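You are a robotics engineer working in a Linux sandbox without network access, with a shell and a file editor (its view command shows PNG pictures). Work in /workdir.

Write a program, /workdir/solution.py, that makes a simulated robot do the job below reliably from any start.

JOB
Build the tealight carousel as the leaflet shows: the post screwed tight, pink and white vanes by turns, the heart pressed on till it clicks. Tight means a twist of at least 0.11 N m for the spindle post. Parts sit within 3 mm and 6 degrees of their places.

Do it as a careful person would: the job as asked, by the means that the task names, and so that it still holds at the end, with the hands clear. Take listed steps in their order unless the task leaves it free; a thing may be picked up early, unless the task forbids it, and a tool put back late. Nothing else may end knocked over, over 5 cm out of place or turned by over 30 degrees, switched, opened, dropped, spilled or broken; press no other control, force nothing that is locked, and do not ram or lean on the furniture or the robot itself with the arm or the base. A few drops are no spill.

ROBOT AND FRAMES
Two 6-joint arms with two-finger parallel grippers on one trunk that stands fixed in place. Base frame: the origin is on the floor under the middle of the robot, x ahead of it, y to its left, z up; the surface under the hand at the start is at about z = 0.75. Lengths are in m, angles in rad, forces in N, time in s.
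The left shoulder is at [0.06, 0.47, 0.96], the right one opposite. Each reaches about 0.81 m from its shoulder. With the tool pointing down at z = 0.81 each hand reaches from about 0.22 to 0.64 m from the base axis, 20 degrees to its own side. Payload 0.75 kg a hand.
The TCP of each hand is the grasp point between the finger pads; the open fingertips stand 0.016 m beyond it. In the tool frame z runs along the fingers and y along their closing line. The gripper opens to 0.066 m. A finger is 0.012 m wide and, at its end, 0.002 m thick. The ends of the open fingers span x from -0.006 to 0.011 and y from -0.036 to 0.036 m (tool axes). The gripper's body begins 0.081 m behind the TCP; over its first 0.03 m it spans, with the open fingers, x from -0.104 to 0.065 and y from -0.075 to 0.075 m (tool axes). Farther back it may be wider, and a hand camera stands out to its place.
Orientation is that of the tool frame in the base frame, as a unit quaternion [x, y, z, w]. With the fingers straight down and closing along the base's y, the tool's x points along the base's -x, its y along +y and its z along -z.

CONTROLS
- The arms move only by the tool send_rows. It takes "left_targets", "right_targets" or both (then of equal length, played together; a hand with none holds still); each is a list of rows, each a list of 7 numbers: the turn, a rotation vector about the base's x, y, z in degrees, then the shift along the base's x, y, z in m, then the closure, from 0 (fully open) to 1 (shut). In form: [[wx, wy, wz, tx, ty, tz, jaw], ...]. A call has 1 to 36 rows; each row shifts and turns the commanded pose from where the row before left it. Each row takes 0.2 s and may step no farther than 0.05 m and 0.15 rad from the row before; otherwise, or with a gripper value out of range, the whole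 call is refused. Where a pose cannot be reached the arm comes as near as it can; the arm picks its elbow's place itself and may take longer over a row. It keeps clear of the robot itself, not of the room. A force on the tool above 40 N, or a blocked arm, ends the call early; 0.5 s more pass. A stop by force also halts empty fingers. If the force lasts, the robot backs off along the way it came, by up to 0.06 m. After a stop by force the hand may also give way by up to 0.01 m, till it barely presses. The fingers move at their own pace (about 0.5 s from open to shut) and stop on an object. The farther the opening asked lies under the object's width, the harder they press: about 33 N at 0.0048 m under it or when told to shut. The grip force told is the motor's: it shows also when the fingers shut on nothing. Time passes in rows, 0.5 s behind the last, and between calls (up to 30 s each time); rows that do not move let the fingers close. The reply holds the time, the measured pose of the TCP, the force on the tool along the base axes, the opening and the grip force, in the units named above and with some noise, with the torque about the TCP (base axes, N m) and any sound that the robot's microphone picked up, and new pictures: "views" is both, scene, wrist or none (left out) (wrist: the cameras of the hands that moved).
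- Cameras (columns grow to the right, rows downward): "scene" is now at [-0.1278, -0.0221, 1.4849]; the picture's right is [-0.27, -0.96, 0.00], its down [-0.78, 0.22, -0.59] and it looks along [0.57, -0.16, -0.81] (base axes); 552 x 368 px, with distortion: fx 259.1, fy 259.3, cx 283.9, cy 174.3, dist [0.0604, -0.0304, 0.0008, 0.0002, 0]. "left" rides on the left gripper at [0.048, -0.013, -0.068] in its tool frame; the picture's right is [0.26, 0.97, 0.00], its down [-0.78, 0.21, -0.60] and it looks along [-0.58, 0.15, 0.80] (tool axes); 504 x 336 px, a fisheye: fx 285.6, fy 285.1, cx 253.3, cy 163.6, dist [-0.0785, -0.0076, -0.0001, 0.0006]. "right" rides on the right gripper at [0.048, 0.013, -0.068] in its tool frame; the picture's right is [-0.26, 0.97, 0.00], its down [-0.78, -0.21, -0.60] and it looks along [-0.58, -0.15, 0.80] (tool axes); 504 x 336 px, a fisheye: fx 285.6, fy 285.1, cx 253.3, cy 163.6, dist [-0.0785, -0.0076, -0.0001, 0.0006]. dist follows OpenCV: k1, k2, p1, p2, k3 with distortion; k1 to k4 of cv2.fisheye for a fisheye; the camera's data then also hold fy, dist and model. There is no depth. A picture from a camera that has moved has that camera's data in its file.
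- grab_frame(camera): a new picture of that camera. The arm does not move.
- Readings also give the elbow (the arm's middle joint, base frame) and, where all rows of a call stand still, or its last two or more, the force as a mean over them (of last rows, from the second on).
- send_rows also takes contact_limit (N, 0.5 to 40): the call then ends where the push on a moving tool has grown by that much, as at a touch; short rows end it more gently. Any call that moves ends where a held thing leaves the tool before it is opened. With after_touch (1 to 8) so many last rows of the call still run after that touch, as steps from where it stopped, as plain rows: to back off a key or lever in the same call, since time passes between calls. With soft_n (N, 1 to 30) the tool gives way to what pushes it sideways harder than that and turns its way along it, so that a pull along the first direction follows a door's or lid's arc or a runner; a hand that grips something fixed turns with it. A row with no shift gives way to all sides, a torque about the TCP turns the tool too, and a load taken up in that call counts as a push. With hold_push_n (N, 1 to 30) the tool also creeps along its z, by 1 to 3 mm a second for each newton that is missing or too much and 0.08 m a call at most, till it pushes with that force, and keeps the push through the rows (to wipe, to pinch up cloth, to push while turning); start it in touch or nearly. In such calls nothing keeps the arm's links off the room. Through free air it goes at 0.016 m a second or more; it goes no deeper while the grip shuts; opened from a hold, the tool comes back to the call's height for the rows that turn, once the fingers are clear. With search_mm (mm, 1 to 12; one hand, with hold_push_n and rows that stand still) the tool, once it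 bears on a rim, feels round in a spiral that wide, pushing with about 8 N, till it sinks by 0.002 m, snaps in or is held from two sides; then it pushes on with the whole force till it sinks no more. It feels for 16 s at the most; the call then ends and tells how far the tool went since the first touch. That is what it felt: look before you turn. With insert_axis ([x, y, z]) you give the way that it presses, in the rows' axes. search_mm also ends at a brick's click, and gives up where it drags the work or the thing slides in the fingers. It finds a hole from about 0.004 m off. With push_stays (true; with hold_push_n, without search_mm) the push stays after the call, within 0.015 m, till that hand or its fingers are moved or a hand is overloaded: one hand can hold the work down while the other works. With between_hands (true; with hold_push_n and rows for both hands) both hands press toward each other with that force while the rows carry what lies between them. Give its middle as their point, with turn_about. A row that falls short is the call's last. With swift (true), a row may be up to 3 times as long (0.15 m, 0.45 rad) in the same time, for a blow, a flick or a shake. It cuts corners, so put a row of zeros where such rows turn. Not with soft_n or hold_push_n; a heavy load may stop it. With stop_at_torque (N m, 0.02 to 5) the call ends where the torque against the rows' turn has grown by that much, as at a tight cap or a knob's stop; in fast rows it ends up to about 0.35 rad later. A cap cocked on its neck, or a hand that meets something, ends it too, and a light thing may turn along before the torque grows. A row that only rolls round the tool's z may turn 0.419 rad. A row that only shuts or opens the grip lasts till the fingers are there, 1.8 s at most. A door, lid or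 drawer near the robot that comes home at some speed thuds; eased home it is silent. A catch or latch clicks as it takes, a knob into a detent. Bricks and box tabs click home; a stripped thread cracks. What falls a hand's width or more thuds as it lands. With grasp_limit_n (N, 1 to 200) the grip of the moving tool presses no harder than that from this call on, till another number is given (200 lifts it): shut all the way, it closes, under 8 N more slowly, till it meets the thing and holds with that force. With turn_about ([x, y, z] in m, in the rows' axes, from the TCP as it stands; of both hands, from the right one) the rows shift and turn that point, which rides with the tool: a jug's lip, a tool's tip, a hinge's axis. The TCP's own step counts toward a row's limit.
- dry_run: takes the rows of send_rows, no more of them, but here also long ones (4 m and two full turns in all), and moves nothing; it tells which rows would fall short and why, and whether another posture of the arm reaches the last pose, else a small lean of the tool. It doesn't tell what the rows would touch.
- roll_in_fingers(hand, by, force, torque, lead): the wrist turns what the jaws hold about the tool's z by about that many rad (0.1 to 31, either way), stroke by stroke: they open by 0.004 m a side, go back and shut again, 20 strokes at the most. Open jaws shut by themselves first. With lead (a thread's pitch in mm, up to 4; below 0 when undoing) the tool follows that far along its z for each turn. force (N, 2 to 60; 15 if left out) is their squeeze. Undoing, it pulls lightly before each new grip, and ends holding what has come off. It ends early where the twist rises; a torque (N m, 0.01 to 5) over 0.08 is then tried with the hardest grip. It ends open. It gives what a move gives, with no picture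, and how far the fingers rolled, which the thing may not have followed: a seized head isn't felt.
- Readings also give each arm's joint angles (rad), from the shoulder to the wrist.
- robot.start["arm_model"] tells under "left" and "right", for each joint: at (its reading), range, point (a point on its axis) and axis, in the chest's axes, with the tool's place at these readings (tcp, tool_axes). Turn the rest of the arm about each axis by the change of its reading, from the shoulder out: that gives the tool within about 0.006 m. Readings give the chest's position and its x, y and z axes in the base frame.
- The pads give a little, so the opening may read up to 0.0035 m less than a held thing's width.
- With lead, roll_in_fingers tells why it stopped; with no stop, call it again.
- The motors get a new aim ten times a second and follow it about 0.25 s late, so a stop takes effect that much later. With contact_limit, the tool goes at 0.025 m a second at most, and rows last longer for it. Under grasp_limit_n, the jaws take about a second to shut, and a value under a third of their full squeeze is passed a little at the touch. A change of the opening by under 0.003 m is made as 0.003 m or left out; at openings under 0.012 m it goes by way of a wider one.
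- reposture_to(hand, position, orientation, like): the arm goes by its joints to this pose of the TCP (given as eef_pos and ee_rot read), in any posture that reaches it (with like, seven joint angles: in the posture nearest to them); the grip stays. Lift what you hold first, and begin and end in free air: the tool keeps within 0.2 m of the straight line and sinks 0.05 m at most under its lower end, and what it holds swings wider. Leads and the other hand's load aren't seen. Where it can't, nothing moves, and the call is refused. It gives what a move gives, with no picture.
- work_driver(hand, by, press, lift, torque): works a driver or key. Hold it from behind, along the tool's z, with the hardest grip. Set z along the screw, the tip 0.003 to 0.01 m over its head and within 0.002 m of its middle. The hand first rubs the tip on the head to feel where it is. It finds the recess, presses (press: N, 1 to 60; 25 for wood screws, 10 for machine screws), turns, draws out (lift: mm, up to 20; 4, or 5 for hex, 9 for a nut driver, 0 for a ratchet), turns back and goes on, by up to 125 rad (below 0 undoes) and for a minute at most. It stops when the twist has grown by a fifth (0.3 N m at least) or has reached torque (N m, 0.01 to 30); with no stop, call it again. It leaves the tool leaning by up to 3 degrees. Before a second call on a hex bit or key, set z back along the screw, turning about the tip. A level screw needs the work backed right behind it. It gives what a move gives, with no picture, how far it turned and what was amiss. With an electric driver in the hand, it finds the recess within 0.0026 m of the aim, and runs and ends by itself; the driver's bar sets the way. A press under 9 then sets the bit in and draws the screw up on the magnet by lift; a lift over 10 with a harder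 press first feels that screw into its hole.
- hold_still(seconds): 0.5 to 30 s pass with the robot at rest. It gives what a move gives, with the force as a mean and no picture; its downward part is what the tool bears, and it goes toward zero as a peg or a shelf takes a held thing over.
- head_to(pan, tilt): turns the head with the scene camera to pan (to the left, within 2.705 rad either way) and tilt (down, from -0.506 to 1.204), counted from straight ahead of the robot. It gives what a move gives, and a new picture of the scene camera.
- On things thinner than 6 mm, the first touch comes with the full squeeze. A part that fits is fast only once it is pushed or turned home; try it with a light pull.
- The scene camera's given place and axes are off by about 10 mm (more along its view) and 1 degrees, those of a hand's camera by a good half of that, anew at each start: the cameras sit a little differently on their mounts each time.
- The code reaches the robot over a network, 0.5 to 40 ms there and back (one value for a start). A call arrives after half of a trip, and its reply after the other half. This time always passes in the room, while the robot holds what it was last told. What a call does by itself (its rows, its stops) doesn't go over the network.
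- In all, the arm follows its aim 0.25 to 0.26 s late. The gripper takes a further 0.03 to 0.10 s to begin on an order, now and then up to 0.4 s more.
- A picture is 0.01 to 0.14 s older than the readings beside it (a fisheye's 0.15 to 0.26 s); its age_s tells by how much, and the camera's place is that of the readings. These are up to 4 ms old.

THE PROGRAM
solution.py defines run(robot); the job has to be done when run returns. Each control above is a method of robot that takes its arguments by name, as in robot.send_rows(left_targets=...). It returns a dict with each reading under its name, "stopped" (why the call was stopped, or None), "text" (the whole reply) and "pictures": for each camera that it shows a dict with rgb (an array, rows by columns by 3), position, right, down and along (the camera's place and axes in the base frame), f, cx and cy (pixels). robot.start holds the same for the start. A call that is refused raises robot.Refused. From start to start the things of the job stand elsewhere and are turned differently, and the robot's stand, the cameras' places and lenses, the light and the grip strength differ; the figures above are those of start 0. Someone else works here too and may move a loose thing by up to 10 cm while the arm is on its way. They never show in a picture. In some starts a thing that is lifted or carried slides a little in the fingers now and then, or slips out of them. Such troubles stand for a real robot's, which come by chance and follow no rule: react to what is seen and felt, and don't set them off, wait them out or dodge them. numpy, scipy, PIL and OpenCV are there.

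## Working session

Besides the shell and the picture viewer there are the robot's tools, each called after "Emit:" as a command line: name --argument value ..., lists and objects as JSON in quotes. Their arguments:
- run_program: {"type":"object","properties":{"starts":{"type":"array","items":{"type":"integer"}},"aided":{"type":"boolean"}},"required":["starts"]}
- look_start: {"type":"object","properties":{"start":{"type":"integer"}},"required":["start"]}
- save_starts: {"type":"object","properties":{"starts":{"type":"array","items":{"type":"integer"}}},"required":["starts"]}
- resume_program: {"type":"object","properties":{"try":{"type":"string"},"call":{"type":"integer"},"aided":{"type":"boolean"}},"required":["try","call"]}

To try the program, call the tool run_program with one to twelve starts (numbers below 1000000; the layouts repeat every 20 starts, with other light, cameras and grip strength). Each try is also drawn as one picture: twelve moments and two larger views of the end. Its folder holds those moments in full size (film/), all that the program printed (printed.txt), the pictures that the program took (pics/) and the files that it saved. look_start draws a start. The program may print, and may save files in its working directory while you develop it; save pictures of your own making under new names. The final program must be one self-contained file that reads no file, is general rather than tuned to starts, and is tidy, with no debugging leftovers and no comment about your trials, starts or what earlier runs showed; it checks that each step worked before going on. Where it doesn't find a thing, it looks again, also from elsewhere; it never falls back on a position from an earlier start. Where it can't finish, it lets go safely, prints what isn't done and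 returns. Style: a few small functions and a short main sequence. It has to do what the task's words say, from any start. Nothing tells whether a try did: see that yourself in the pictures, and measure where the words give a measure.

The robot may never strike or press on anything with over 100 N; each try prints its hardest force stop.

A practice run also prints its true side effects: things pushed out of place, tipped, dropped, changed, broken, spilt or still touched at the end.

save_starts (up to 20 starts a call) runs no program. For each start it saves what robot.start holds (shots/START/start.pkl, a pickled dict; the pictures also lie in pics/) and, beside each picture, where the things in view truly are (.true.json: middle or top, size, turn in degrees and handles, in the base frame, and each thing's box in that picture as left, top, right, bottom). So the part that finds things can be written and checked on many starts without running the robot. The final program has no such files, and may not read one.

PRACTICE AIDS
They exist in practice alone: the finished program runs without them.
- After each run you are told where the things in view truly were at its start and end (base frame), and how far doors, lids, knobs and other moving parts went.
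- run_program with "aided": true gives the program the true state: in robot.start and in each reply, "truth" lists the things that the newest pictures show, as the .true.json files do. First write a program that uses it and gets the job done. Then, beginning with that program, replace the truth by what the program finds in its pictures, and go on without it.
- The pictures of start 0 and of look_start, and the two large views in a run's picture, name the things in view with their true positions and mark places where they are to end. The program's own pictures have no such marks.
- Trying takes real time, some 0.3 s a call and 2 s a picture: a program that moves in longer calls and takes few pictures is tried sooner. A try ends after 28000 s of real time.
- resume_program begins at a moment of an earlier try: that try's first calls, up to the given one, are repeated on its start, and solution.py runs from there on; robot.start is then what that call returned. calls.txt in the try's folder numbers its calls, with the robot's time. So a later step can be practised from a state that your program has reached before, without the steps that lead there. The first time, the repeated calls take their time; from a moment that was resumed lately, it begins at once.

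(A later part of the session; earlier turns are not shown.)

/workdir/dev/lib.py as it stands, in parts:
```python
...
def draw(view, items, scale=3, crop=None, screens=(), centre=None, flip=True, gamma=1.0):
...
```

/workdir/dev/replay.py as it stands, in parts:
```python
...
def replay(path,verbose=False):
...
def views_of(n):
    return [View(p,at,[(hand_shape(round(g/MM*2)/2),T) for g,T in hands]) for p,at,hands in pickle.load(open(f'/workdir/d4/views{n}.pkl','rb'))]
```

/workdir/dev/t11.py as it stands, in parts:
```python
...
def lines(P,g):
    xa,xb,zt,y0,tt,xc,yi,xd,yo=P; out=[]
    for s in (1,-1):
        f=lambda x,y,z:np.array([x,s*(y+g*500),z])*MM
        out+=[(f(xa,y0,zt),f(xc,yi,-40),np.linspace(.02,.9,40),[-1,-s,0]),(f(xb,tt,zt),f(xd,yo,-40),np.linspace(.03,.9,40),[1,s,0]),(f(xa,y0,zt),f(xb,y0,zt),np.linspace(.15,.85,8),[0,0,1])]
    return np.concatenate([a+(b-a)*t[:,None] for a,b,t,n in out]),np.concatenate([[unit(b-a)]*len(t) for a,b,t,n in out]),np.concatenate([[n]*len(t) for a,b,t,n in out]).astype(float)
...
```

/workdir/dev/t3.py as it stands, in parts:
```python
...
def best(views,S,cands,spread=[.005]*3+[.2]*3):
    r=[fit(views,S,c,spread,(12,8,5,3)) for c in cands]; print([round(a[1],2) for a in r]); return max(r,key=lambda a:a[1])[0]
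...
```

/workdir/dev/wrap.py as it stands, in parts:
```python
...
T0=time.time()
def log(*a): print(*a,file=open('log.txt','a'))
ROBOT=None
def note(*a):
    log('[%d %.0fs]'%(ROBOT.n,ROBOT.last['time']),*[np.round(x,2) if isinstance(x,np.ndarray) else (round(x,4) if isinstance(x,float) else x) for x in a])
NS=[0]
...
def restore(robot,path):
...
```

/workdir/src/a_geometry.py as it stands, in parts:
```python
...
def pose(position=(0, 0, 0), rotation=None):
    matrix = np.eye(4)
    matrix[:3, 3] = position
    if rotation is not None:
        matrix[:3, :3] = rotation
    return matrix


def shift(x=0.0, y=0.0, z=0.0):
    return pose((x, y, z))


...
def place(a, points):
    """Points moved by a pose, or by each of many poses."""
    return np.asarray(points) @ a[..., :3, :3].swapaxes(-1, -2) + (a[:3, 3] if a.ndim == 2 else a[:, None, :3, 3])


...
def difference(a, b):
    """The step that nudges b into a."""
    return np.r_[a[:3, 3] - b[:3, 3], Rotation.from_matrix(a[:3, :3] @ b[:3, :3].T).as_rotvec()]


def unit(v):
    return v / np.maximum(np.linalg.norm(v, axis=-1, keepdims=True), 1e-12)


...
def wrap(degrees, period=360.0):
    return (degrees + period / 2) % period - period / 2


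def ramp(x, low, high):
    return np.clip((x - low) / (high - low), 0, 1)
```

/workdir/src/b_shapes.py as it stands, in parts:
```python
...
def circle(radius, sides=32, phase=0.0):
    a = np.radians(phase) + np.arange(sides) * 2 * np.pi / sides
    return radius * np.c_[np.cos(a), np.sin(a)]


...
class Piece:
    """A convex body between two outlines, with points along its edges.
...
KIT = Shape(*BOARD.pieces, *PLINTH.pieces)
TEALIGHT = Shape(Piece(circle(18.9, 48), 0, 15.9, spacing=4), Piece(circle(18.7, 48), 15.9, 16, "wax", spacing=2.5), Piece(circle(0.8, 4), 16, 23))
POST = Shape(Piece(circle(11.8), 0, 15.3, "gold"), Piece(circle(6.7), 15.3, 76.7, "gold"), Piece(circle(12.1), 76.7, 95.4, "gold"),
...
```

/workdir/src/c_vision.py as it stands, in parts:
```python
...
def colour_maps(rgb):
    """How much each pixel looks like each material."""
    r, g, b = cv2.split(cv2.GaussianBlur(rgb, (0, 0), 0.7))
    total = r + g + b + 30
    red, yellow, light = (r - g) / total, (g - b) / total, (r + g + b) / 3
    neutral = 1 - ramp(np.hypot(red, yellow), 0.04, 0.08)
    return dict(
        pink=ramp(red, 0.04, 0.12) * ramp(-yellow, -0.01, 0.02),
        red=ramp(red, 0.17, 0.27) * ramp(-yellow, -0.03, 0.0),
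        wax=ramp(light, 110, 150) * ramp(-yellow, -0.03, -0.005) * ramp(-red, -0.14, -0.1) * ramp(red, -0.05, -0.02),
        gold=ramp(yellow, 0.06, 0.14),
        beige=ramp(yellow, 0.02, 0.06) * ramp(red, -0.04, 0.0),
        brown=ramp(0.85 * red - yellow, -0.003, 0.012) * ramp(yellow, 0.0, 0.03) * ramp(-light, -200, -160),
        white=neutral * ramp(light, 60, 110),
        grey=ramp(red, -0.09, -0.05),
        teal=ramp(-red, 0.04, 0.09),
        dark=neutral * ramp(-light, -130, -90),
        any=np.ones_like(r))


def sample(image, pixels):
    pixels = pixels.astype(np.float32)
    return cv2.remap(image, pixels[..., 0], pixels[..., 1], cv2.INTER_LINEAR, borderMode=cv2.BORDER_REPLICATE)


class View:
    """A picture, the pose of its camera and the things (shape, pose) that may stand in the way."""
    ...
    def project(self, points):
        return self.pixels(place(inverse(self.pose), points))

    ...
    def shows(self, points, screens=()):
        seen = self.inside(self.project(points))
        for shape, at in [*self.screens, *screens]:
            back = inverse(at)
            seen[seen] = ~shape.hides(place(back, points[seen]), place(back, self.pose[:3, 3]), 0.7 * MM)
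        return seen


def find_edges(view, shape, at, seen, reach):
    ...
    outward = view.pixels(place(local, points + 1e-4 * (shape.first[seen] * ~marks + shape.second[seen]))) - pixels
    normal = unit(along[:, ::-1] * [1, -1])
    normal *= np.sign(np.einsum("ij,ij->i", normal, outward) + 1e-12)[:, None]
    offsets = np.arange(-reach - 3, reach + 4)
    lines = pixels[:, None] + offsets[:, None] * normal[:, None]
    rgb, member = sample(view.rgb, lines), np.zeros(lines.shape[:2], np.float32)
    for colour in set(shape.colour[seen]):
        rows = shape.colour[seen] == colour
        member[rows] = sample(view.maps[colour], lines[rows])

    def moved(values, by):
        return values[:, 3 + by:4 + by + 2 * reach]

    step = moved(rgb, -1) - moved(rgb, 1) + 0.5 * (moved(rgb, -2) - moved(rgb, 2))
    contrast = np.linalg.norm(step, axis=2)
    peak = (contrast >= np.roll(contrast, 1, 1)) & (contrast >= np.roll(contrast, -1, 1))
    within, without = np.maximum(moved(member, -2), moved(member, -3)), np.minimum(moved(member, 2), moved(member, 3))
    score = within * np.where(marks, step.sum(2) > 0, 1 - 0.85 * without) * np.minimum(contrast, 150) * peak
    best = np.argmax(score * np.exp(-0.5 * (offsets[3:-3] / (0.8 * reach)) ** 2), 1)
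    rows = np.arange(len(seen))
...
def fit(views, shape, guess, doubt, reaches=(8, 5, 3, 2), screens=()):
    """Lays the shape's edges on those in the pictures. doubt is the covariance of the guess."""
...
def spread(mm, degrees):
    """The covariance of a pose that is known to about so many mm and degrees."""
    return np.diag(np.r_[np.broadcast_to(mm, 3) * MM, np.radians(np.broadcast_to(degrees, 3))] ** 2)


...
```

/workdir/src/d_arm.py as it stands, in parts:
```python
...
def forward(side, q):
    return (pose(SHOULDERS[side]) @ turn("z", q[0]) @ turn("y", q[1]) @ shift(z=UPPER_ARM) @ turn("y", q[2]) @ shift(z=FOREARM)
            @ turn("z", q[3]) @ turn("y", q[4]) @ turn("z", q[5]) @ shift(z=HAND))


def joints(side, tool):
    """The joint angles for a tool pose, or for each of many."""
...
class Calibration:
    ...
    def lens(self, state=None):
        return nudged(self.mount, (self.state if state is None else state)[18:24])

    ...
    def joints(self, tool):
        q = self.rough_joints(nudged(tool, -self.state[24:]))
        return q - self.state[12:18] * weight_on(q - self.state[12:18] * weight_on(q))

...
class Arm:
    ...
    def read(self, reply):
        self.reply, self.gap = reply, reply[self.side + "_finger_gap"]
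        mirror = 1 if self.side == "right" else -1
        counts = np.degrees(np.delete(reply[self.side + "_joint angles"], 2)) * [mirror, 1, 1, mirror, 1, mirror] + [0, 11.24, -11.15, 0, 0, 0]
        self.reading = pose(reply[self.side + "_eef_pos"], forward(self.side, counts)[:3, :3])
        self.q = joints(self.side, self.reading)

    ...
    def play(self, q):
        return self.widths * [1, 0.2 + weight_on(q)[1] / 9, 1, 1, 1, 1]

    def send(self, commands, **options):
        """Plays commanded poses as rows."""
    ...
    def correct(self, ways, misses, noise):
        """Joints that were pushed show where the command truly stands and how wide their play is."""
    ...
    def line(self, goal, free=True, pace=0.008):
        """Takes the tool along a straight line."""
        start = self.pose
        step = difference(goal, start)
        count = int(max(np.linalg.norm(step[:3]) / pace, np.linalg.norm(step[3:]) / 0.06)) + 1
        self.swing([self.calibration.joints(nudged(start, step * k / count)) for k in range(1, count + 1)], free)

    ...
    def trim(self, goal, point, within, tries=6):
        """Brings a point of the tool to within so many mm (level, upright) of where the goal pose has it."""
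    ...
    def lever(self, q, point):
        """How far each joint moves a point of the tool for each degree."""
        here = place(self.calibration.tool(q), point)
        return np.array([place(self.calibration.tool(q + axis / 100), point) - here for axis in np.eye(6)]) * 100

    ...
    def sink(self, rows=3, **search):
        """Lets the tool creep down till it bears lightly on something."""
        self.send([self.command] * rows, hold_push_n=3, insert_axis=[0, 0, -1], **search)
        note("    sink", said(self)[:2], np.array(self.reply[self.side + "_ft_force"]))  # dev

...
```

```bash
cd /workdir; for s in 40 43 46 47; do echo "== $s"; awk '/survey/{f=1} f' runs/025_start$s/log.txt | grep -v "trim\|^ \|^Trace\|^<run" | awk '/gripped/{g=1} g' | cut -c1-250 | tail -n 22; done
```

```text
== 40
[54 108s] gripped tealight right 0.0369 0.038 12.5 [-0.19 -1.49 -1.36  6.42 -3.13 -2.47]
[55 110s]       swing right False [ 0.02  0.09  0.31 -0.1  -0.27  0.07] [-0. -1. -1. -0.  1.  0.]
[56 111s]    fit 004 tealight sup 0.94 n 46 [ 0.71 -1.16  0.66] [-1.8 -1.3 -0. ] sd [0.42 0.39 0.52]
[57 113s]       swing right True [-0.17 -0.38  0.43  0.09 -0.42 -0.1 ] [-1.  1. -1.  0.  1. -1.]
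[58 115s]       swing right True [-0.12  0.28  0.17  0.04  0.39  0.01] [ 0.  1.  1. -0. -1. -0.]
[59 119s]       swing left True [-0.09  0.19 -0.26  0.23  0.25 -0.13] [-1.  1. -1. -1. -1.  1.]
[60 120s]    fit 005 plinth sup 0.82 n 1225 [0.36 0.26 0.16] [ 0.  -0.  -0.1] sd [0.09 0.09 0.07]
[60 120s]    fit 006 tealight sup 0.45 n 65 [ 0.85  0.63 -1.64] [ 1.  -0.5  0. ] sd [0.48 0.36 0.42]

[60 120s] CHECKPOINT end
== 43
[65 140s]   miss [ 2.2   2.05  3.68  8.86 -8.22  0.32]
[66 142s]       swing right False [-0.03  0.33  0.3   0.36 -0.64 -0.52] [ 0. -1. -0. -1.  1.  1.]
[67 142s]    fit 011 plinth sup 0.83 n 1328 [-0.1  -0.1   0.03] [0.  0.  0.1] sd [0.08 0.1  0.06]
[67 142s]    fit 012 tealight sup 0.95 n 70 [ 0.18  0.31 -0.14] [ 0.1 -0.6  0. ] sd [0.26 0.22 0.11]
[67 142s]   miss [ 2.11  1.97 -2.72  8.93 -8.91  0.4 ]
[68 145s]       swing right True [-0.02 -0.53  0.95  0.18 -0.45 -0.17] [ 1.  1. -1. -1.  1.  1.]
[73 151s]    fit 013 plinth sup 0.86 n 1310 [0.03 0.2  0.  ] [ 0.  -0.   0.1] sd [0.08 0.09 0.07]
[73 151s]    fit 014 tealight sup 0.84 n 68 [-0.12 -0.35  0.1 ] [-0.3  0.1  0. ] sd [0.24 0.28 0.16]
[73 151s]   miss [ 0.18 -0.93 -0.66 -0.26 -0.12 -0.04]
[77 157s] CHECKPOINT aligned
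[78 170s] STOPPED stopped in row 3 (right hand): it sank and bears again, or is held from two sides; the commanded pose is now the measured one
[78 170s]     sink ['the right tool went since the first touch: [-0.0033, -0.0024, -0.0059]', 'stopped in row 3 (right hand): it sank and bears again, or is held from two sides; the commanded pose is now the measured one'] [8.7 7.8 0.8]
[79 171s]    fit 015 plinth sup 0.87 n 1265 [ 0.16 -0.1   0.01] [ 0.  -0.   0.1] sd [0.08 0.1  0.07]
[79 171s]    fit 016 tealight sup 0.84 n 69 [0.73 0.34 1.69] [ 5.1 -5.2  0. ] sd [0.26 0.3  0.15]
[79 171s]   miss [ 0.45  0.5   2.73  6.74 -7.16 -0.12]
[80 173s]       swing right False [ 0.04  0.63 -0.07 -0.34 -0.1   0.45] [ 0. -1. -1. -0.  1.  0.]
[81 174s]    fit 017 plinth sup 0.84 n 1245 [0.03 0.06 0.06] [ 0.   0.  -0.1] sd [0.08 0.1  0.07]
[81 174s]    fit 018 tealight sup 0.85 n 68 [ 0.05  0.23 -0.07] [ 0.7 -0.2  0.1] sd [0.26 0.29 0.16]
[81 174s]   miss [-0.13 -0.47 -5.05  6.86 -7.11 -0.3 ]
[82 176s] STOPPED stopped in row 6 (right hand): the force on the tool passed its limit at 40 N (the readings are from after the stop); the commanded pose is now the measured one

[82 176s] CHECKPOINT end
== 46
[66 147s]     sink ['the left tool went since the first touch: [-0.0022, 0.0022, -0.0073]'] [ 10.6 -10.4   4.2]
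[67 148s]    fit 009 plinth sup 0.86 n 1352 [0.14 0.37 0.09] [-0.  -0.  -0.1] sd [0.1  0.09 0.07]
[67 148s]    fit 010 tealight sup 0.74 n 61 [0.16 0.29 2.59] [-2.3 -4.3  0.2] sd [0.42 0.3  0.18]
[67 148s]   miss [ 0.21  0.45  1.89 -4.55 -6.27 -0.46]
[68 150s]       swing left False [-0.03  0.42  0.5   0.02  0.57 -0.45] [ 0. -1. -0. -0.  1.  0.]
[69 150s]    fit 011 plinth sup 0.86 n 1325 [-3.06  3.41  0.05] [-0.  -0.   0.1] sd [0.1  0.09 0.07]
[69 150s]    fit 012 tealight sup 0.59 n 61 [ 0.44 -0.54  0.2 ] [-2.8 -2.6 -0.1] sd [0.47 0.42 0.23]
[69 150s]   miss [-1.07  1.13 -5.14 -6.31 -7.78 -0.18]
[70 152s]       swing left True [-0.02  0.26  0.75  0.03 -0.14 -0.16] [ 1.  1. -1. -1.  1.  1.]
[71 154s]       swing left True [-0.01  0.09  0.83  0.02  0.18 -0.03] [ 0. -1. -1. -0.  1.  1.]
[72 155s]       swing left True [-0.01  0.14  0.65  0.03  0.43 -0.03] [ 0. -0. -1. -0. -1.  0.]
[73 156s]       swing left True [-0.    0.1   0.69  0.03  0.55 -0.02] [ 0. -1. -1. -0. -1.  0.]
[74 158s]       swing left True [-0.01  0.06  0.18  0.03  0.52 -0.02] [ 0. -0. -1. -0. -1.  0.]
[77 161s]    fit 013 plinth sup 0.87 n 1380 [-0.4   0.16 -0.09] [ 0. -0.  0.] sd [0.09 0.09 0.07]
[77 161s]    fit 014 tealight sup 0.61 n 66 [ 1.11 -2.19  1.47] [-7.  -5.2 -0. ] sd [0.52 0.4  0.33]
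[77 161s]   miss [ 0.12 -0.83  1.16 -6.42 -4.69 -0.06]
[78 164s]       swing left True [-0.13  0.14  0.48  0.14  0.12 -0.27] [-1.  1. -1.  1.  1. -1.]
[79 165s]       swing left True [0.14 0.02 0.09 0.14 0.24 0.23] [ 1. -1. -1. -1. -1.  1.]
[85 172s]    fit 015 plinth sup 0.86 n 1352 [ 0.14  0.17 -0.08] [ 0. -0.  0.] sd [0.1  0.09 0.08]
[85 172s]    fit 016 tealight sup 0.52 n 61 [ 0.9  -0.64 -0.57] [-2.  -1.5  0. ] sd [0.54 0.42 0.46]

[85 172s] CHECKPOINT end
== 47
[55 115s] gripped tealight left 0.0365 0.038 13.0 [-0.4  -1.7   0.73 -6.17  3.08 -3.89]
[56 117s]       swing left False [-0.03  0.12 -0.12 -0.11  0.02  0.11] [ 0. -1. -1.  0.  1. -1.]
[57 118s]    fit 004 tealight sup 0.88 n 39 [-1.47 -0.46  0.14] [-0.   1.4  0. ] sd [0.54 0.67 0.53]
[58 120s]       swing left True [ 0.18  0.05 -0.15 -0.06  0.35  0.16] [ 1.  1. -1.  1.  1. -1.]
[59 122s]       swing left True [-0.04 -0.   -0.07 -0.17  0.04  0.07] [-0.  1.  1.  0. -1. -0.]
[60 126s]       swing right True [ 0.1  -0.31  0.55 -0.03 -0.08  0.06] [ 1.  1. -1.  1. -1. -1.]
[61 126s]    fit 005 plinth sup 0.82 n 1335 [0.01 0.75 0.2 ] [ 0.  -0.  -0.1] sd [0.09 0.1  0.07]
[61 126s]    fit 006 tealight sup 0.74 n 64 [ 0.1   0.39 -0.17] [0.1 0.3 0.1] sd [0.29 0.24 0.14]
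[61 126s]   miss [ 0.11 -1.65  6.45 -0.14  0.23 -0.02]
[62 128s]       swing left True [-0.01  0.11  0.04 -0.39  0.2   0.21] [ 0.  1.  1.  1. -1. -1.]
[68 136s]    fit 007 plinth sup 0.81 n 1313 [-0.14  0.02  0.14] [-0. -0.  0.] sd [0.1  0.1  0.07]
[68 136s]    fit 008 tealight sup 0.70 n 64 [-0.14  0.01  0.3 ] [-0.2  0.   0.1] sd [0.33 0.26 0.17]
[68 136s]   miss [ 0.47 -0.94  0.84 -0.4   0.19  0.  ]
[74 144s] CHECKPOINT aligned
[75 158s] STOPPED stopped in row 3 (left hand): it sank and bears again, or is held from two sides; the commanded pose is now the measured one
[75 158s]     sink ['the left tool went since the first touch: [-0.0026, 0.0034, -0.0069]', 'stopped in row 3 (left hand): it sank and bears again, or is held from two sides; the commanded pose is now the measured one'] [ 3.3 -2.4 -0.1]
[76 159s]    fit 009 plinth sup 0.79 n 1258 [ 0.07 -0.2   0.2 ] [-0. -0.  0.] sd [0.1  0.11 0.07]
[76 159s]    fit 010 tealight sup 0.51 n 69 [-0.36  0.75  3.53] [-5.1 -6.8  0. ] sd [0.4  0.33 0.2 ]

[76 159s] CHECKPOINT end
```

```bash
cd /workdir && grep "trim" runs/025_start47/log.txt | tail -n 11 | cut -c1-150; python - <<'E'
s=open('dev/wrap.py').read()
s=s.replace("'[%d %.0fs]'%(ROBOT.n,ROBOT.last['time'])","'[%d %.0fs %.0fr]'%(ROBOT.n,ROBOT.last['time'],time.time()-T0)")
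open('dev/wrap.py','w').write(s)
E
cat > solution.py <<'E'
exec(open('/workdir/dev/wrap.py').read())
def run(robot):
    cell=restore(robot,'/workdir/runs/025_start47/ck_74.pkl'); part=[p for p in cell.parts if p.held][0]; arm=part.on
    P=part.at[:3,3]; out=unit(-arm.shoulder*[1,1,0]); R=np.array([out,np.cross(UP,out),UP])
    arm.line(shift(z=.02)@arm.pose); home=arm.pose; log(arm.lever(arm.q,P)@R.T*1000,arm.play(arm.q))
    def move(dq,tag):
        q=arm.q; p=place(arm.pose,P); L=arm.lever(q,P); dq=np.array(dq,float); c=joints(arm.side,arm.command); g=q+dq
        aimq=np.where(dq!=0,g-sag(g)+np.sign(dq)*arm.play(g),c); rest=np.where(dq!=0,g-sag(g),c)
        arm.send([forward(arm.side,aimq)]*3+[forward(arm.side,rest)]); arm.correct(np.sign(dq),arm.q-g,[.06,.08,.16,.1,.14,.1])
        note(tag,dq,'got',arm.q-q,'err',R@(place(arm.pose,P)-p-dq@L)*1000)
    for k in range(5): move([0,.35,0,0,0,0],'sh'); move([0,-.35,0,0,0,0],'sh')
    for k in range(4): move([0,0,0,0,.25,0],'wr'); move([0,0,0,0,-.25,0],'wr')
    for k in range(3): move([0,0,0,.4,0,0],'fr'); move([0,0,0,-.4,0,0],'fr')
    for k in range(3): move([0,0,.2,0,0,0],'el'); move([0,0,-.2,0,0,0],'el')
    for k in range(3): move([.1,0,0,0,0,0],'wa'); move([-.1,0,0,0,0,0],'wa')
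    for k in range(4):
        arm.line(home); arm.trim(home,P,(.7,1.5),3); p=place(arm.pose,P); q=arm.q; arm.sink(1+k//2); note('SINK',R@(place(arm.pose,P)-p)*1000,arm.q-q)
        q=arm.q; arm.send([arm.command]*3); note('then',arm.q-q)
        arm.line(shift(z=.006)@home)
E
```

```text
[62 128s]       trim [ 1.67 -0.14  1.72] [-0.6  1.6 -1.3] [0.23 0.71 0.44 0.27 0.15 0.41]
[63 130s]       trim [0.78 1.14 0.33] [-1.8  1.1 -1.7] [0.22 0.71 0.45 0.27 0.15 0.41]
[64 131s]       trim [1.13 0.84 0.33] [-0.1 -0.3 -0.6] [0.24 0.71 0.45 0.27 0.14 0.42]
[65 132s]       trim [0.7  0.11 0.62] [-0.3  0.3 -2. ] [0.24 0.69 0.43 0.27 0.13 0.42]
[66 134s]       trim [0.59 0.11 0.42] [-0.5  1.5 -0.7] [0.25 0.69 0.43 0.27 0.13 0.42]
[68 136s]       trim [-0.47  0.94 -0.84] [ 2.5 -2.6  0.7] [0.25 0.68 0.42 0.27 0.13 0.42]
[69 137s]       trim [-0.37  0.94 -0.84] [ 4.6 -4.  -1.6] [0.25 0.68 0.42 0.27 0.13 0.42]
[70 139s]       trim [-0.27  0.84 -0.84] [ 0.9 -0.1 -1.7] [0.25 0.68 0.43 0.27 0.13 0.42]
[71 140s]       trim [-0.27  0.84 -0.94] [ 0.4 -1.2 -1.8] [0.25 0.68 0.42 0.27 0.13 0.42]
[72 141s]       trim [-0.17  0.84 -0.94] [ 0.5 -0.8 -1.4] [0.25 0.68 0.43 0.27 0.13 0.42]
[73 143s]       trim [-0.16  0.74 -0.74] [-0.1 -0.7 -0.6] [0.25 0.68 0.43 0.27 0.13 0.42]
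```

Emit:
resume_program --try "025_start47" --call 74 --aided true

```text
start 47: the program ran to its end; ended at 222 s after 60 calls; force stops 0; side effects: carousel light is still touched; picture: runs/026_start47/film.png
truly, at the start (base frame, m): pink tealight middle [0.418, 0.132, 0.77], turned -114.0 degrees; pink tealight middle [0.416, 0.004, 0.77], turned -76.0 degrees; pink tealight middle [0.394, -0.097, 0.77], turned 113.0 degrees; pink tealight middle [0.415, -0.176, 0.77], turned -60.0 degrees; rotor hub middle [0.64, -0.189, 0.768], turned -146.0 degrees; pink vane middle [0.506, -0.185, 0.78], turned 0.0 degrees; white vane middle [0.501, 0.108, 0.77], turned -173.0 degrees; pink vane middle [0.506, 0.217, 0.78], turned 0.0 degrees; white vane middle [0.506, -0.247, 0.78], turned 0.0 degrees; pink vane middle [0.546, -0.368, 0.764], turned -114.0 degrees; white vane middle [0.555, 0.342, 0.764], turned 117.0 degrees; spindle post middle [0.63, 0.135, 0.828], turned -90.0 degrees; heart finial middle [0.425, -0.264, 0.767], turned 114.0 degrees; carousel kit board middle [0.52, -0.015, 0.764], turned -90.0 degrees; carousel plinth middle [0.54, -0.015, 0.775], turned -90.0 degrees
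truly, at the end (base frame, m): pink tealight middle [0.418, 0.132, 0.77], turned -114.0 degrees; pink tealight middle [0.501, 0.024, 0.813], turned -60.0 degrees; pink tealight middle [0.394, -0.097, 0.77], turned 113.0 degrees; pink tealight middle [0.415, -0.176, 0.77], turned -60.0 degrees; rotor hub middle [0.64, -0.189, 0.768], turned -146.0 degrees; pink vane middle [0.506, -0.185, 0.78], turned 0.0 degrees; white vane middle [0.501, 0.108, 0.77], turned -173.0 degrees; pink vane middle [0.506, 0.217, 0.78], turned 0.0 degrees; white vane middle [0.506, -0.247, 0.78], turned 0.0 degrees; pink vane middle [0.546, -0.368, 0.764], turned -114.0 degrees; white vane middle [0.555, 0.342, 0.764], turned 117.0 degrees; spindle post middle [0.63, 0.135, 0.828], turned -90.0 degrees; heart finial middle [0.425, -0.264, 0.767], turned 114.0 degrees; carousel plinth middle [0.54, -0.015, 0.775], turned -90.0 degrees; carousel kit board middle [0.52, -0.015, 0.764], turned -90.0 degrees; carousel leaflet middle [0.818, -0.041, 0.883], turned -86.0 degrees
```

```bash
cd /workdir; cut -c1-190 runs/026_start47/log.txt | grep -v trim
```

```text
[75 146s 136r]       swing left True [ 0.02  0.21  0.06  0.04 -0.04 -0.1 ] [ 0. -1. -1. -0.  1.  0.]
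[[ -0.163  10.909   0.029]
 [ -2.796  -0.    -10.901]
 [ -5.575  -0.041  -6.336]
 [ -0.01    2.798   0.053]
 [ -3.608   0.016  -1.485]
 [ -0.001   0.169   0.003]] [0.248 0.827 0.429 0.269 0.126 0.425]
[76 147s 137r] sh [0.   0.35 0.   0.   0.   0.  ] got [ 0.01 -0.03  0.2   0.05 -0.06  0.02] err [0.14 0.22 2.93]
[77 148s 138r] sh [ 0.   -0.35  0.    0.    0.    0.  ] got [-0.   -0.42 -0.11  0.01  0.07 -0.01] err [0.53 0.01 1.38]
[78 150s 139r] sh [0.   0.35 0.   0.   0.   0.  ] got [-0.04  0.47  0.04 -0.04  0.12 -0.04] err [-0.99 -0.5  -1.77]
[79 151s 140r] sh [ 0.   -0.35  0.    0.    0.    0.  ] got [ 0.01 -0.35  0.15 -0.02 -0.25  0.09] err [ 0.08  0.12 -0.52]
[80 152s 141r] sh [0.   0.35 0.   0.   0.   0.  ] got [ 0.02  0.62 -0.48 -0.01  0.43  0.03] err [ 0.34  0.27 -0.58]
[81 154s 142r] sh [ 0.   -0.35  0.    0.    0.    0.  ] got [-0.03 -0.01 -0.12  0.02 -0.27 -0.04] err [ 0.69 -0.24 -2.52]
[82 155s 144r] sh [0.   0.35 0.   0.   0.   0.  ] got [ 0.    0.19  0.5   0.28 -0.46 -0.05] err [-0.7   0.76 -0.73]
[83 156s 145r] sh [ 0.   -0.35  0.    0.    0.    0.  ] got [ 0.03 -0.21 -0.3  -0.01  0.28  0.03] err [ 0.25  0.32 -0.02]
[84 158s 146r] sh [0.   0.35 0.   0.   0.   0.  ] got [-0.03  0.17  0.27 -0.27  0.25 -0.03] err [-1.9  -1.08 -0.1 ]
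[85 159s 147r] sh [ 0.   -0.35  0.    0.    0.    0.  ] got [-0.01 -0.27  0.28  0.   -0.7  -0.01] err [ 0.72 -0.08 -1.61]
[86 160s 148r] wr [0.   0.   0.   0.   0.25 0.  ] got [-0.01  0.03 -0.14  0.01  0.22 -0.01] err [ 0.79 -0.05  0.57]
[87 162s 149r] wr [ 0.    0.    0.    0.   -0.25  0.  ] got [ 0.01 -0.11  0.2  -0.01 -0.49  0.02] err [0.06 0.02 0.33]
[88 163s 150r] wr [0.   0.   0.   0.   0.25 0.  ] got [ 0.01  0.02 -0.1  -0.    0.08  0.01] err [1.12 0.08 0.67]
[89 164s 151r] wr [ 0.    0.    0.    0.   -0.25  0.  ] got [-0.    0.01 -0.04  0.   -0.25 -0.01] err [ 0.23 -0.02  0.22]
[90 166s 152r] wr [0.   0.   0.   0.   0.25 0.  ] got [-0.01 -0.   -0.04  0.01  0.28 -0.01] err [ 0.16 -0.04  0.28]
[91 167s 153r] wr [ 0.    0.    0.    0.   -0.25  0.  ] got [ 0.02  0.02 -0.07 -0.01 -0.47  0.02] err [1.11 0.17 0.52]
[92 168s 154r] wr [0.   0.   0.   0.   0.25 0.  ] got [ 0.   -0.01 -0.    0.    0.01 -0.  ] err [ 0.9  -0.    0.48]
[93 170s 155r] wr [ 0.    0.    0.    0.   -0.25  0.  ] got [ 0.   -0.1   0.13 -0.   -0.66  0.06] err [1.02 0.01 0.92]
[94 171s 156r] fr [0.  0.  0.  0.4 0.  0. ] got [-0.01  0.02  0.02  0.41  0.25  0.1 ] err [-1.03 -0.09 -0.67]
[95 172s 157r] fr [ 0.   0.   0.  -0.4  0.   0. ] got [ 0.01  0.01 -0.02 -0.75  0.02  0.3 ] err [ 0.05 -0.79  0.04]
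[96 174s 158r] fr [0.  0.  0.  0.4 0.  0. ] got [-0.   -0.01 -0.12  0.92  0.53 -0.18] err [-1.2   1.37  0.09]
[97 175s 159r] fr [ 0.   0.   0.  -0.4  0.   0. ] got [-0.02  0.02 -0.01 -0.79 -0.36  0.09] err [ 1.27 -1.23  0.33]
[98 177s 160r] fr [0.  0.  0.  0.4 0.  0. ] got [ 0.03 -0.04  0.07  0.26 -0.31  0.05] err [ 0.84 -0.02  0.52]
[99 178s 162r] fr [ 0.   0.   0.  -0.4  0.   0. ] got [-0.01  0.02 -0.28 -0.39  0.83 -0.02] err [-1.46 -0.04  0.27]
[100 179s 162r] el [0.  0.  0.2 0.  0.  0. ] got [ 0.01  0.05  0.28 -0.   -0.1   0.  ] err [-0.22  0.06 -0.91]
[101 181s 163r] el [ 0.   0.  -0.2  0.   0.   0. ] got [ 0.01 -0.06 -0.42 -0.01 -0.32  0.02] err [2.53 0.11 2.61]
[102 182s 164r] el [0.  0.  0.2 0.  0.  0. ] got [ 0.01 -0.05  0.49 -0.01 -0.09  0.02] err [-1.13  0.06 -1.1 ]
[103 183s 165r] el [ 0.   0.  -0.2  0.   0.   0. ] got [-0.02  0.05 -0.25  0.02  0.14 -0.03] err [-0.37 -0.13 -0.48]
[104 184s 166r] el [0.  0.  0.2 0.  0.  0. ] got [ 0.   -0.09  0.59 -0.01 -0.22  0.02] err [-1.17 -0.03 -1.21]
[105 186s 167r] el [ 0.   0.  -0.2  0.   0.   0. ] got [ 0.    0.02 -0.07  0.   -0.46 -0.  ] err [ 0.89  0.01 -0.28]
[106 187s 168r] wa [0.1 0.  0.  0.  0.  0. ] got [-0.01 -0.01  0.38  0.12 -0.14 -0.24] err [-1.59 -0.9  -2.08]
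[107 188s 169r] wa [-0.1  0.   0.   0.   0.   0. ] got [ 0.02  0.04 -0.06 -0.01  0.24  0.13] err [-0.69  1.28 -0.5 ]
[108 190s 170r] wa [0.1 0.  0.  0.  0.  0. ] got [ 0.17 -0.02  0.04  0.15  0.38 -0.36] err [-1.54  1.14 -0.58]
[109 191s 171r] wa [-0.1  0.   0.   0.   0.   0. ] got [-0.16 -0.1  -0.17 -0.09  0.04  0.11] err [ 1.12 -0.9   2.08]
[110 193s 172r] wa [0.1 0.  0.  0.  0.  0. ] got [ 0.11  0.08 -0.19 -0.16 -0.06  0.22] err [ 1.07 -0.28  0.48]
[111 194s 173r] wa [-0.1  0.   0.   0.   0.   0. ] got [-0.08  0.01 -0.04  0.15  0.03 -0.06] err [0.07 0.65 0.12]
[112 195s 174r]       swing left True [ 0.08 -0.1   0.01  0.2  -0.02  0.13] [-0.  0. -1.  1.  1. -1.]
[114 197s 175r]     sink [] [-0.9  2.2  0.6]
[114 197s 175r] SINK [ 0.07 -0.07  0.09] [ 0.01  0.01 -0.04 -0.08  0.03  0.17]
[115 198s 177r] then [-0.    0.02 -0.06  0.    0.04 -0.  ]
[116 200s 178r]       swing left True [-0.08 -0.08  0.13 -0.45 -0.12 -0.06] [ 0. -1. -1. -1.  1. -0.]
[117 201s 179r]       swing left True [-0.06  0.29 -0.24  0.22  0.18 -0.03] [ 0.  1.  0.  1. -1.  0.]
[121 206s 183r]     sink [] [-2.2  2.3 -0.5]
[121 206s 183r] SINK [0.07 0.07 0.1 ] [ 0.01  0.01 -0.03 -0.    0.03  0.01]
[122 207s 184r] then [ 0.01 -0.   -0.04 -0.    0.04  0.01]
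[123 208s 185r]       swing left True [-0.04  0.25 -0.37  0.1  -0.35 -0.48] [ 0. -1.  1. -1.  1.  0.]
[124 210s 186r]       swing left True [-0.07 -0.31  0.45  0.21 -0.26 -0.32] [ 0.  1.  1. -0. -1.  1.]
[126 212s 188r]     sink [] [ 1.8 -1.   2.1]
[126 212s 188r] SINK [ 1.53 -0.11  0.5 ] [-0.01  0.03 -0.03  0.01 -0.4  -0.02]
[127 213s 188r] then [ 0.    0.05 -0.09  0.    0.16 -0.01]
[128 214s 189r]       swing left True [ 0.05  0.29  0.02 -0.29  0.03 -0.05] [-0. -1. -1. -0.  1.  1.]
[129 216s 190r]       swing left True [ 0.04  0.33  0.5   0.05 -0.21 -0.05] [-0.  1.  1.  1. -1.  0.]
[130 217s 191r]       swing left True [ 0.03  0.04  0.38  0.06 -0.31 -0.06] [-0. -1. -1. -0.  1.  0.]
[132 219s 193r]     sink [] [ 1.1 -0.4  1.1]
[132 219s 193r] SINK [1.74 0.25 0.59] [ 0.03  0.07 -0.13 -0.01 -0.34  0.03]
[133 220s 194r] then [-0.01  0.02 -0.03  0.    0.   -0.01]
[134 222s 195r]       swing left True [ 0.01  0.67 -0.07 -0.14 -0.25  0.12] [-0. -1.  0.  0.  1.  0.]
```

```bash
cd /workdir && rm -f v/*.png; python - <<'E'
import cv2,numpy as np
ims=[cv2.imread(f) for f in ['runs/025_start40/fits/006.jpg','runs/025_start47/fits/010.jpg','runs/025_start46/fits/016.jpg']]
cv2.imwrite('v/a.png',np.vstack(ims))
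E
```

```text
(no output)
```

View /workdir/v/a.png

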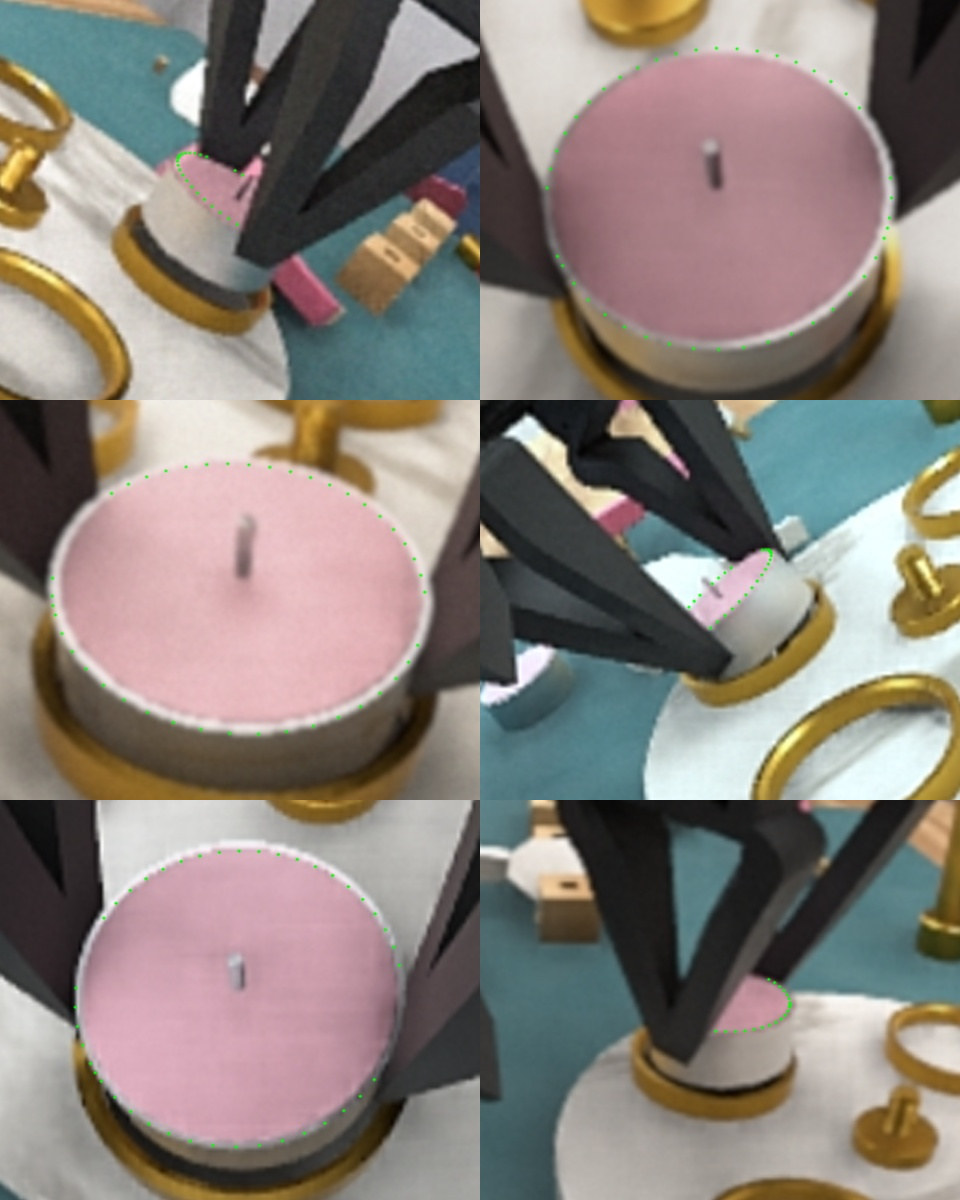

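```bash
cd /workdir && export OMP_NUM_THREADS=1; cat dev/t22.py; ls runs/025_start47/pics | tail -4; cat > dev/t32.py <<'E'
exec(open('/workdir/dev/replay.py').read())
for n in range(0,20):
    V=views_of(n); P=[a for k,a in pickle.load(open(f'/workdir/d4/parts{n}.pkl','rb')) if k=='tealight']; out=[]
    for side in (0,1):
        C=[]
        for v in (V[:len(V)//2],V[len(V)//2:])[side]:
            for a in P:
                pts=place(a,np.c_[circle(11,8),np.full(8,16)]*MM)
                if v.shows(pts).all(): C.append(np.median(sample(v.rgb,v.project(pts)[None])[0],0))
        C=np.array(C); t=C.sum(1)+30; red=(C[:,0]-C[:,1])/t; yel=(C[:,1]-C[:,2])/t
        out.append('red %.3f..%.3f yel %.3f..%.3f L %d..%d'%(red.min(),red.max(),yel.min(),yel.max(),C.mean(1).min(),C.mean(1).max()))
    print(n,' | '.join(out))
E
python dev/t32.py
```

```text
exec(open('/workdir/dev/replay.py').read())
import sys
for n in map(int,sys.argv[1:]):
    V=views_of(n); T,c=truth_of(n); t0=time.time(); P=find_parts(V,[]); out=[]
    for t in T:
        p=min([p for p in P if p.kind.name in t['name']] or P,key=lambda p:np.linalg.norm(t['at']-p.middle)); e=np.linalg.norm(t['at']-p.middle)*1000; a=angle(p.pose[:3,2],UP)-t['tilt']
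        if e>2.6 or abs(a)>6: out.append('%s e%.0f a%.0f s%.2f tilt%d'%(t['name'],e,a,p.found[1].support,t['tilt']))
    print(n,len(P),'min support %.2f'%min(p.found[1].support for p in P),out,'%.0fs'%(time.time()-t0))
    pickle.dump([(p.kind.name,p.pose) for p in P],open(f'/workdir/d4/parts{n}.pkl','wb'))
097_left.json
097_left.png
097_right.json
097_right.png
0 red 0.008..0.051 yel -0.025..-0.008 L 228..252 | red 0.009..0.080 yel -0.007..0.001 L 218..249
1 red 0.014..0.047 yel -0.018..-0.013 L 232..250 | red 0.006..0.081 yel -0.020..-0.005 L 206..253
2 red 0.000..0.125 yel 0.003..0.012 L 187..253 | red 0.026..0.070 yel -0.019..-0.015 L 194..225
3 red 0.034..0.092 yel -0.018..-0.012 L 182..241 | red -0.001..0.102 yel -0.011..0.000 L 211..254
4 red 0.020..0.090 yel -0.014..-0.008 L 191..246 | red 0.000..0.064 yel -0.017..0.000 L 228..254
5 red 0.015..0.083 yel -0.022..-0.014 L 211..250 | red 0.018..0.066 yel -0.016..-0.011 L 217..244
6 red -0.000..0.086 yel -0.016..-0.000 L 203..254 | red 0.001..0.082 yel -0.009..-0.001 L 216..254
7 red 0.027..0.074 yel -0.018..-0.014 L 197..239 | red 0.000..0.044 yel -0.012..-0.000 L 218..254
8 red 0.043..0.082 yel -0.013..-0.007 L 219..235 | red 0.000..0.061 yel -0.022..-0.000 L 218..254
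9 red -0.000..0.030 yel -0.007..0.000 L 229..254 | red 0.038..0.064 yel -0.016..-0.013 L 204..232
10 red -0.001..0.059 yel -0.011..0.001 L 229..254 | red 0.000..0.045 yel -0.003..-0.001 L 223..254
11 red 0.039..0.084 yel -0.015..-0.008 L 207..237 | red 0.000..0.068 yel -0.013..-0.000 L 214..254
12 red -0.000..0.061 yel -0.013..0.000 L 228..254 | red 0.006..0.079 yel -0.019..-0.006 L 207..253
13 red -0.000..0.084 yel -0.024..0.000 L 216..254 | red 0.014..0.070 yel -0.024..-0.016 L 210..232
14 red 0.019..0.089 yel -0.011..-0.007 L 178..247 | red 0.001..0.055 yel -0.018..-0.000 L 224..254
15 red 0.000..0.075 yel -0.016..-0.000 L 213..254 | red 0.003..0.053 yel -0.010..-0.003 L 224..253
16 red 0.009..0.091 yel -0.012..-0.008 L 200..252 | red 0.013..0.086 yel -0.018..-0.014 L 212..251
17 red 0.008..0.098 yel -0.019..-0.008 L 206..252 | red 0.044..0.086 yel -0.021..-0.015 L 183..218
18 red 0.013..0.058 yel -0.016..-0.008 L 230..250 | red 0.045..0.089 yel -0.015..-0.008 L 191..228
19 red -0.000..0.050 yel -0.019..-0.000 L 233..254 | red -0.000..0.066 yel -0.015..0.000 L 221..255
```

```bash
cd /workdir && export OMP_NUM_THREADS=1; cat runs/025_start47/pics/097_left.json | head -c 600; echo; ls runs/025_start40/pics | tail -12 | tr '\n' ' '; python - <<'E'
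def sub(fn,a,b):
    s=open(fn).read(); assert s.count(a)==1,(fn,a); open(fn,'w').write(s.replace(a,b))
sub('src/c_vision.py','''        wax=ramp(light, 110, 150) * ramp(-yellow, -0.03, -0.005) * ramp(-red, -0.14, -0.1) * ramp(red, -0.05, -0.02),
''','''        wax=ramp(red + 0.08 * ramp(light, 205, 250), 0.005, 0.06) * ramp(-red, -0.19, -0.15) * ramp(-yellow, -0.04, -0.02) * ramp(light, 80, 120),
''')
sub('src/c_vision.py','''        member[rows] = sample(view.maps[colour], lines[rows])
''','''        member[rows] = sample(view.maps[colour], lines[rows])
        if colour == "wax":
            rgb[rows] = 60 * member[rows, :, None]
''')
sub('src/b_shapes.py','Piece(circle(18.7, 48), 15.9, 16, "wax", spacing=2.5)','Piece(circle(18.1, 48), 15.9, 16, "wax", spacing=2.5)')
E
cat > dev/t33.py <<'E'
exec(open('/workdir/dev/wrap.py').read())
def last_views(d,cell):
    V=[]
    for h,a in cell.arms.items():
        f=[f for f in sorted(glob.glob(d+'/pics/*_%s.png'%h))]; best=None
        for g in f[-14:]:
            j=json.load(open(g[:-3]+'json')); j=j.get('camera',j); e=np.linalg.norm(np.array(j['position'])-(a.reading@a.calibration.mount)[:3,3])
            if best is None or e<best[0]: best=e,g,j
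        j=dict(best[2],rgb=cv2.imread(best[1])[...,::-1].copy()); j.setdefault('f',j.get('fx'))
        V.append(View(j,a.pose@a.calibration.lens(),[(b.shape,b.pose) for b in cell.arms.values()]))
    return V
ims=[]
for s,k in ((40,60),(47,76),(46,85),(43,77)):
    d='/workdir/runs/025_start%d'%s; cell=restore(None,d+'/ck_%d.pkl'%k); V=last_views(d,cell); p=[p for p in cell.parts if p.held][0]
    f=fit(V,p.shape,p.pose,spread(1.5,3),(12,8,5,3,2)); print(s,round(f.support,2),f.count,difference(f.pose,p.pose)*[1e3,1e3,1e3,57,57,57])
    ims.append(np.hstack([draw(v,[(p.shape,f.pose)],3,(420,340)) for v in V]))
cv2.imwrite('v/a.png',np.vstack([np.hstack(ims[:2]),np.hstack(ims[2:])]))
E
rm -f v/*.png; python dev/t33.py
```

```text
{"position": [0.4408, 0.0695, 0.839], "right": [0.5076, 0.849, -0.1469], "down": [0.4389, -0.1081, 0.892], "along": [0.7414, -0.5172, -0.4275], "f": 285.6, "cx": 253.3, "cy": 163.6, "fy": 285.1, "dist": [-0.0785, -0.0076, -0.0001, 0.0006], "model": "fisheye", "age_s": 0.193}
052_right.json 052_right.png 056_right.json 056_right.png 061_right.json 061_right.png 072_right.json 072_right.png 077_left.json 077_left.png 077_right.json 077_right.png 40 0.75 73 [ 1.082  0.857 -1.981 -0.289 -1.877 -0.105]
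47 0.74 75 [ 0.884 -0.215  3.497 -6.237 -8.725  0.063]
46 0.58 71 [ 2.288 -1.082 -1.176 -0.022 -1.923  0.029]
43 0.48 77 [-0.965 -1.038  1.039 -0.271  0.073  0.095]
```

View /workdir/v/a.png

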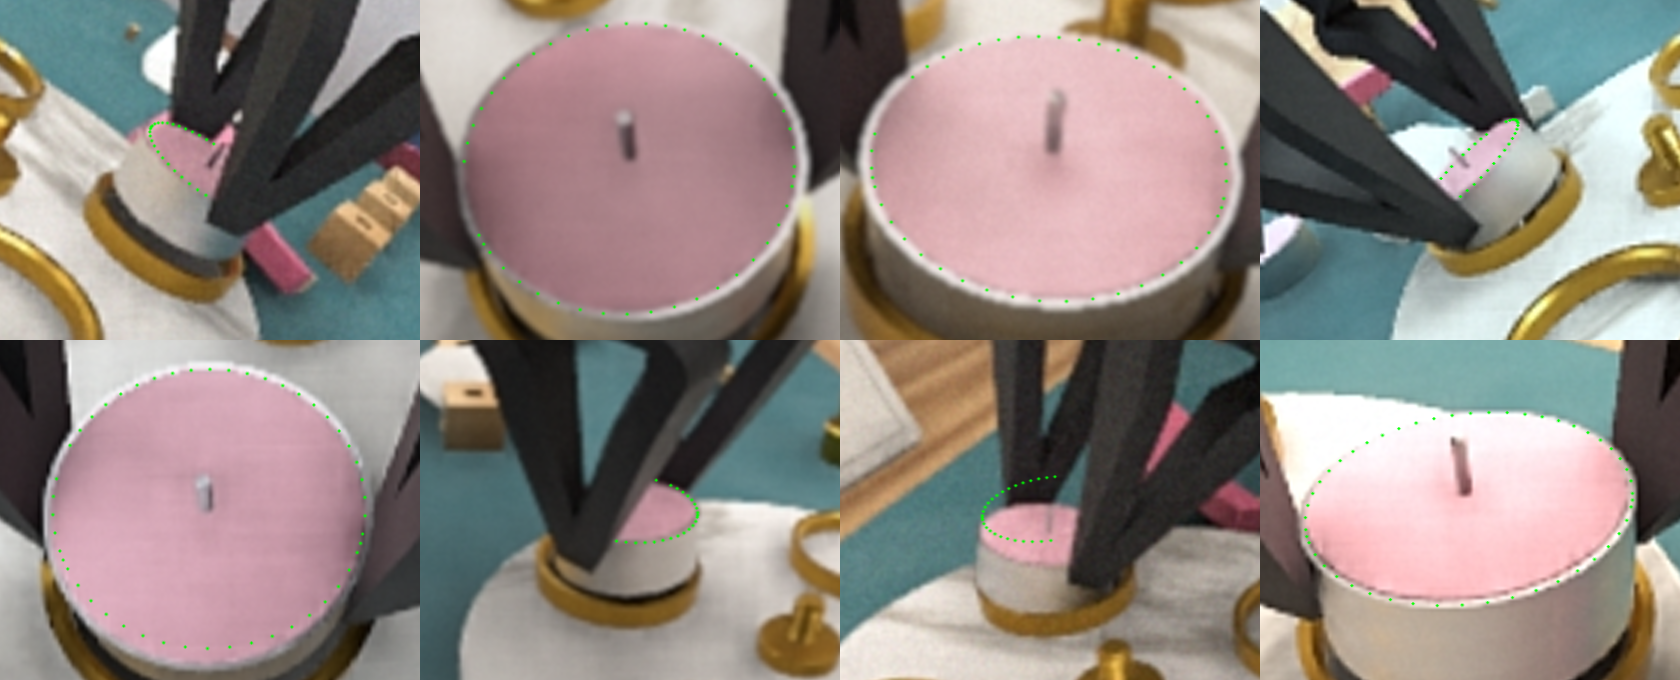

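```bash
cd /workdir && cat > solution.py <<'E'
exec(open('/workdir/dev/wrap.py').read())
def run(robot):
    cell=restore(robot,'/workdir/runs/025_start47/ck_74.pkl'); part=[p for p in cell.parts if p.held][0]; arm=part.on
    arm.line(shift(z=.06)@arm.pose); q0=arm.q.copy(); D=[]; rng=np.random.default_rng(0)
    def go(cmds,tag):
        arm.send(cmds); D.append((tag,[joints(arm.side,c) for c in cmds],arm.q.copy(),arm.reply['time']))
    for k in range(24):
        s=1 if k%2 else -1
        g=q0+s*np.array([.8,1.2,1.2,1.5,-2.4,1.5]); c=forward(arm.side,g-sag(g)); go([c]*3,'turn')
        for j in range(4):
            q=joints(arm.side,arm.command); h=q+s*np.array([.15,.2,.2,0,0,0]); W=lambda q:place(forward(arm.side,q),[0,0,-HAND])
            go([pose(W(h)-W(q))@arm.command]*3,'shift')
    pickle.dump((arm.side,D),open('data.pkl','wb'))
E
```

```text
(no output)
```

Emit:
resume_program --try "025_start47" --call 74 --aided true

```text
start 47: the program ran to its end; ended at 286 s after 121 calls; force stops 0; side effects: carousel light is still touched; carousel light does not stay where it was left; picture: runs/027_start47/film.png
truly, at the start (base frame, m): pink tealight middle [0.418, 0.132, 0.77], turned -114.0 degrees; pink tealight middle [0.416, 0.004, 0.77], turned -76.0 degrees; pink tealight middle [0.394, -0.097, 0.77], turned 113.0 degrees; pink tealight middle [0.415, -0.176, 0.77], turned -60.0 degrees; rotor hub middle [0.64, -0.189, 0.768], turned -146.0 degrees; pink vane middle [0.506, -0.185, 0.78], turned 0.0 degrees; white vane middle [0.501, 0.108, 0.77], turned -173.0 degrees; pink vane middle [0.506, 0.217, 0.78], turned 0.0 degrees; white vane middle [0.506, -0.247, 0.78], turned 0.0 degrees; pink vane middle [0.546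, -0.368, 0.764], turned -114.0 degrees; white vane middle [0.555, 0.342, 0.764], turned 117.0 degrees; spindle post middle [0.63, 0.135, 0.828], turned -90.0 degrees; heart finial middle [0.425, -0.264, 0.767], turned 114.0 degrees; carousel kit board middle [0.52, -0.015, 0.764], turned -90.0 degrees; carousel plinth middle [0.54, -0.015, 0.775], turned -90.0 degrees
truly, at the end (base frame, m): pink tealight middle [0.418, 0.132, 0.77], turned -114.0 degrees; pink tealight middle [0.515, 0.032, 0.836], turned -61.0 degrees; pink tealight middle [0.394, -0.097, 0.77], turned 113.0 degrees; pink tealight middle [0.415, -0.176, 0.77], turned -60.0 degrees; rotor hub middle [0.64, -0.189, 0.768], turned -146.0 degrees; pink vane middle [0.506, -0.185, 0.78], turned 0.0 degrees; white vane middle [0.501, 0.108, 0.77], turned -173.0 degrees; pink vane middle [0.506, 0.217, 0.78], turned 0.0 degrees; white vane middle [0.506, -0.247, 0.78], turned 0.0 degrees; pink vane middle [0.546, -0.368, 0.764], turned -114.0 degrees; white vane middle [0.555, 0.342, 0.764], turned 117.0 degrees; spindle post middle [0.63, 0.135, 0.828], turned -90.0 degrees; heart finial middle [0.425, -0.264, 0.767], turned 114.0 degrees; carousel plinth middle [0.54, -0.015, 0.775], turned -90.0 degrees; carousel kit board middle [0.52, -0.015, 0.764], turned -90.0 degrees; carousel leaflet middle [0.818, -0.041, 0.883], turned -86.0 degrees
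```

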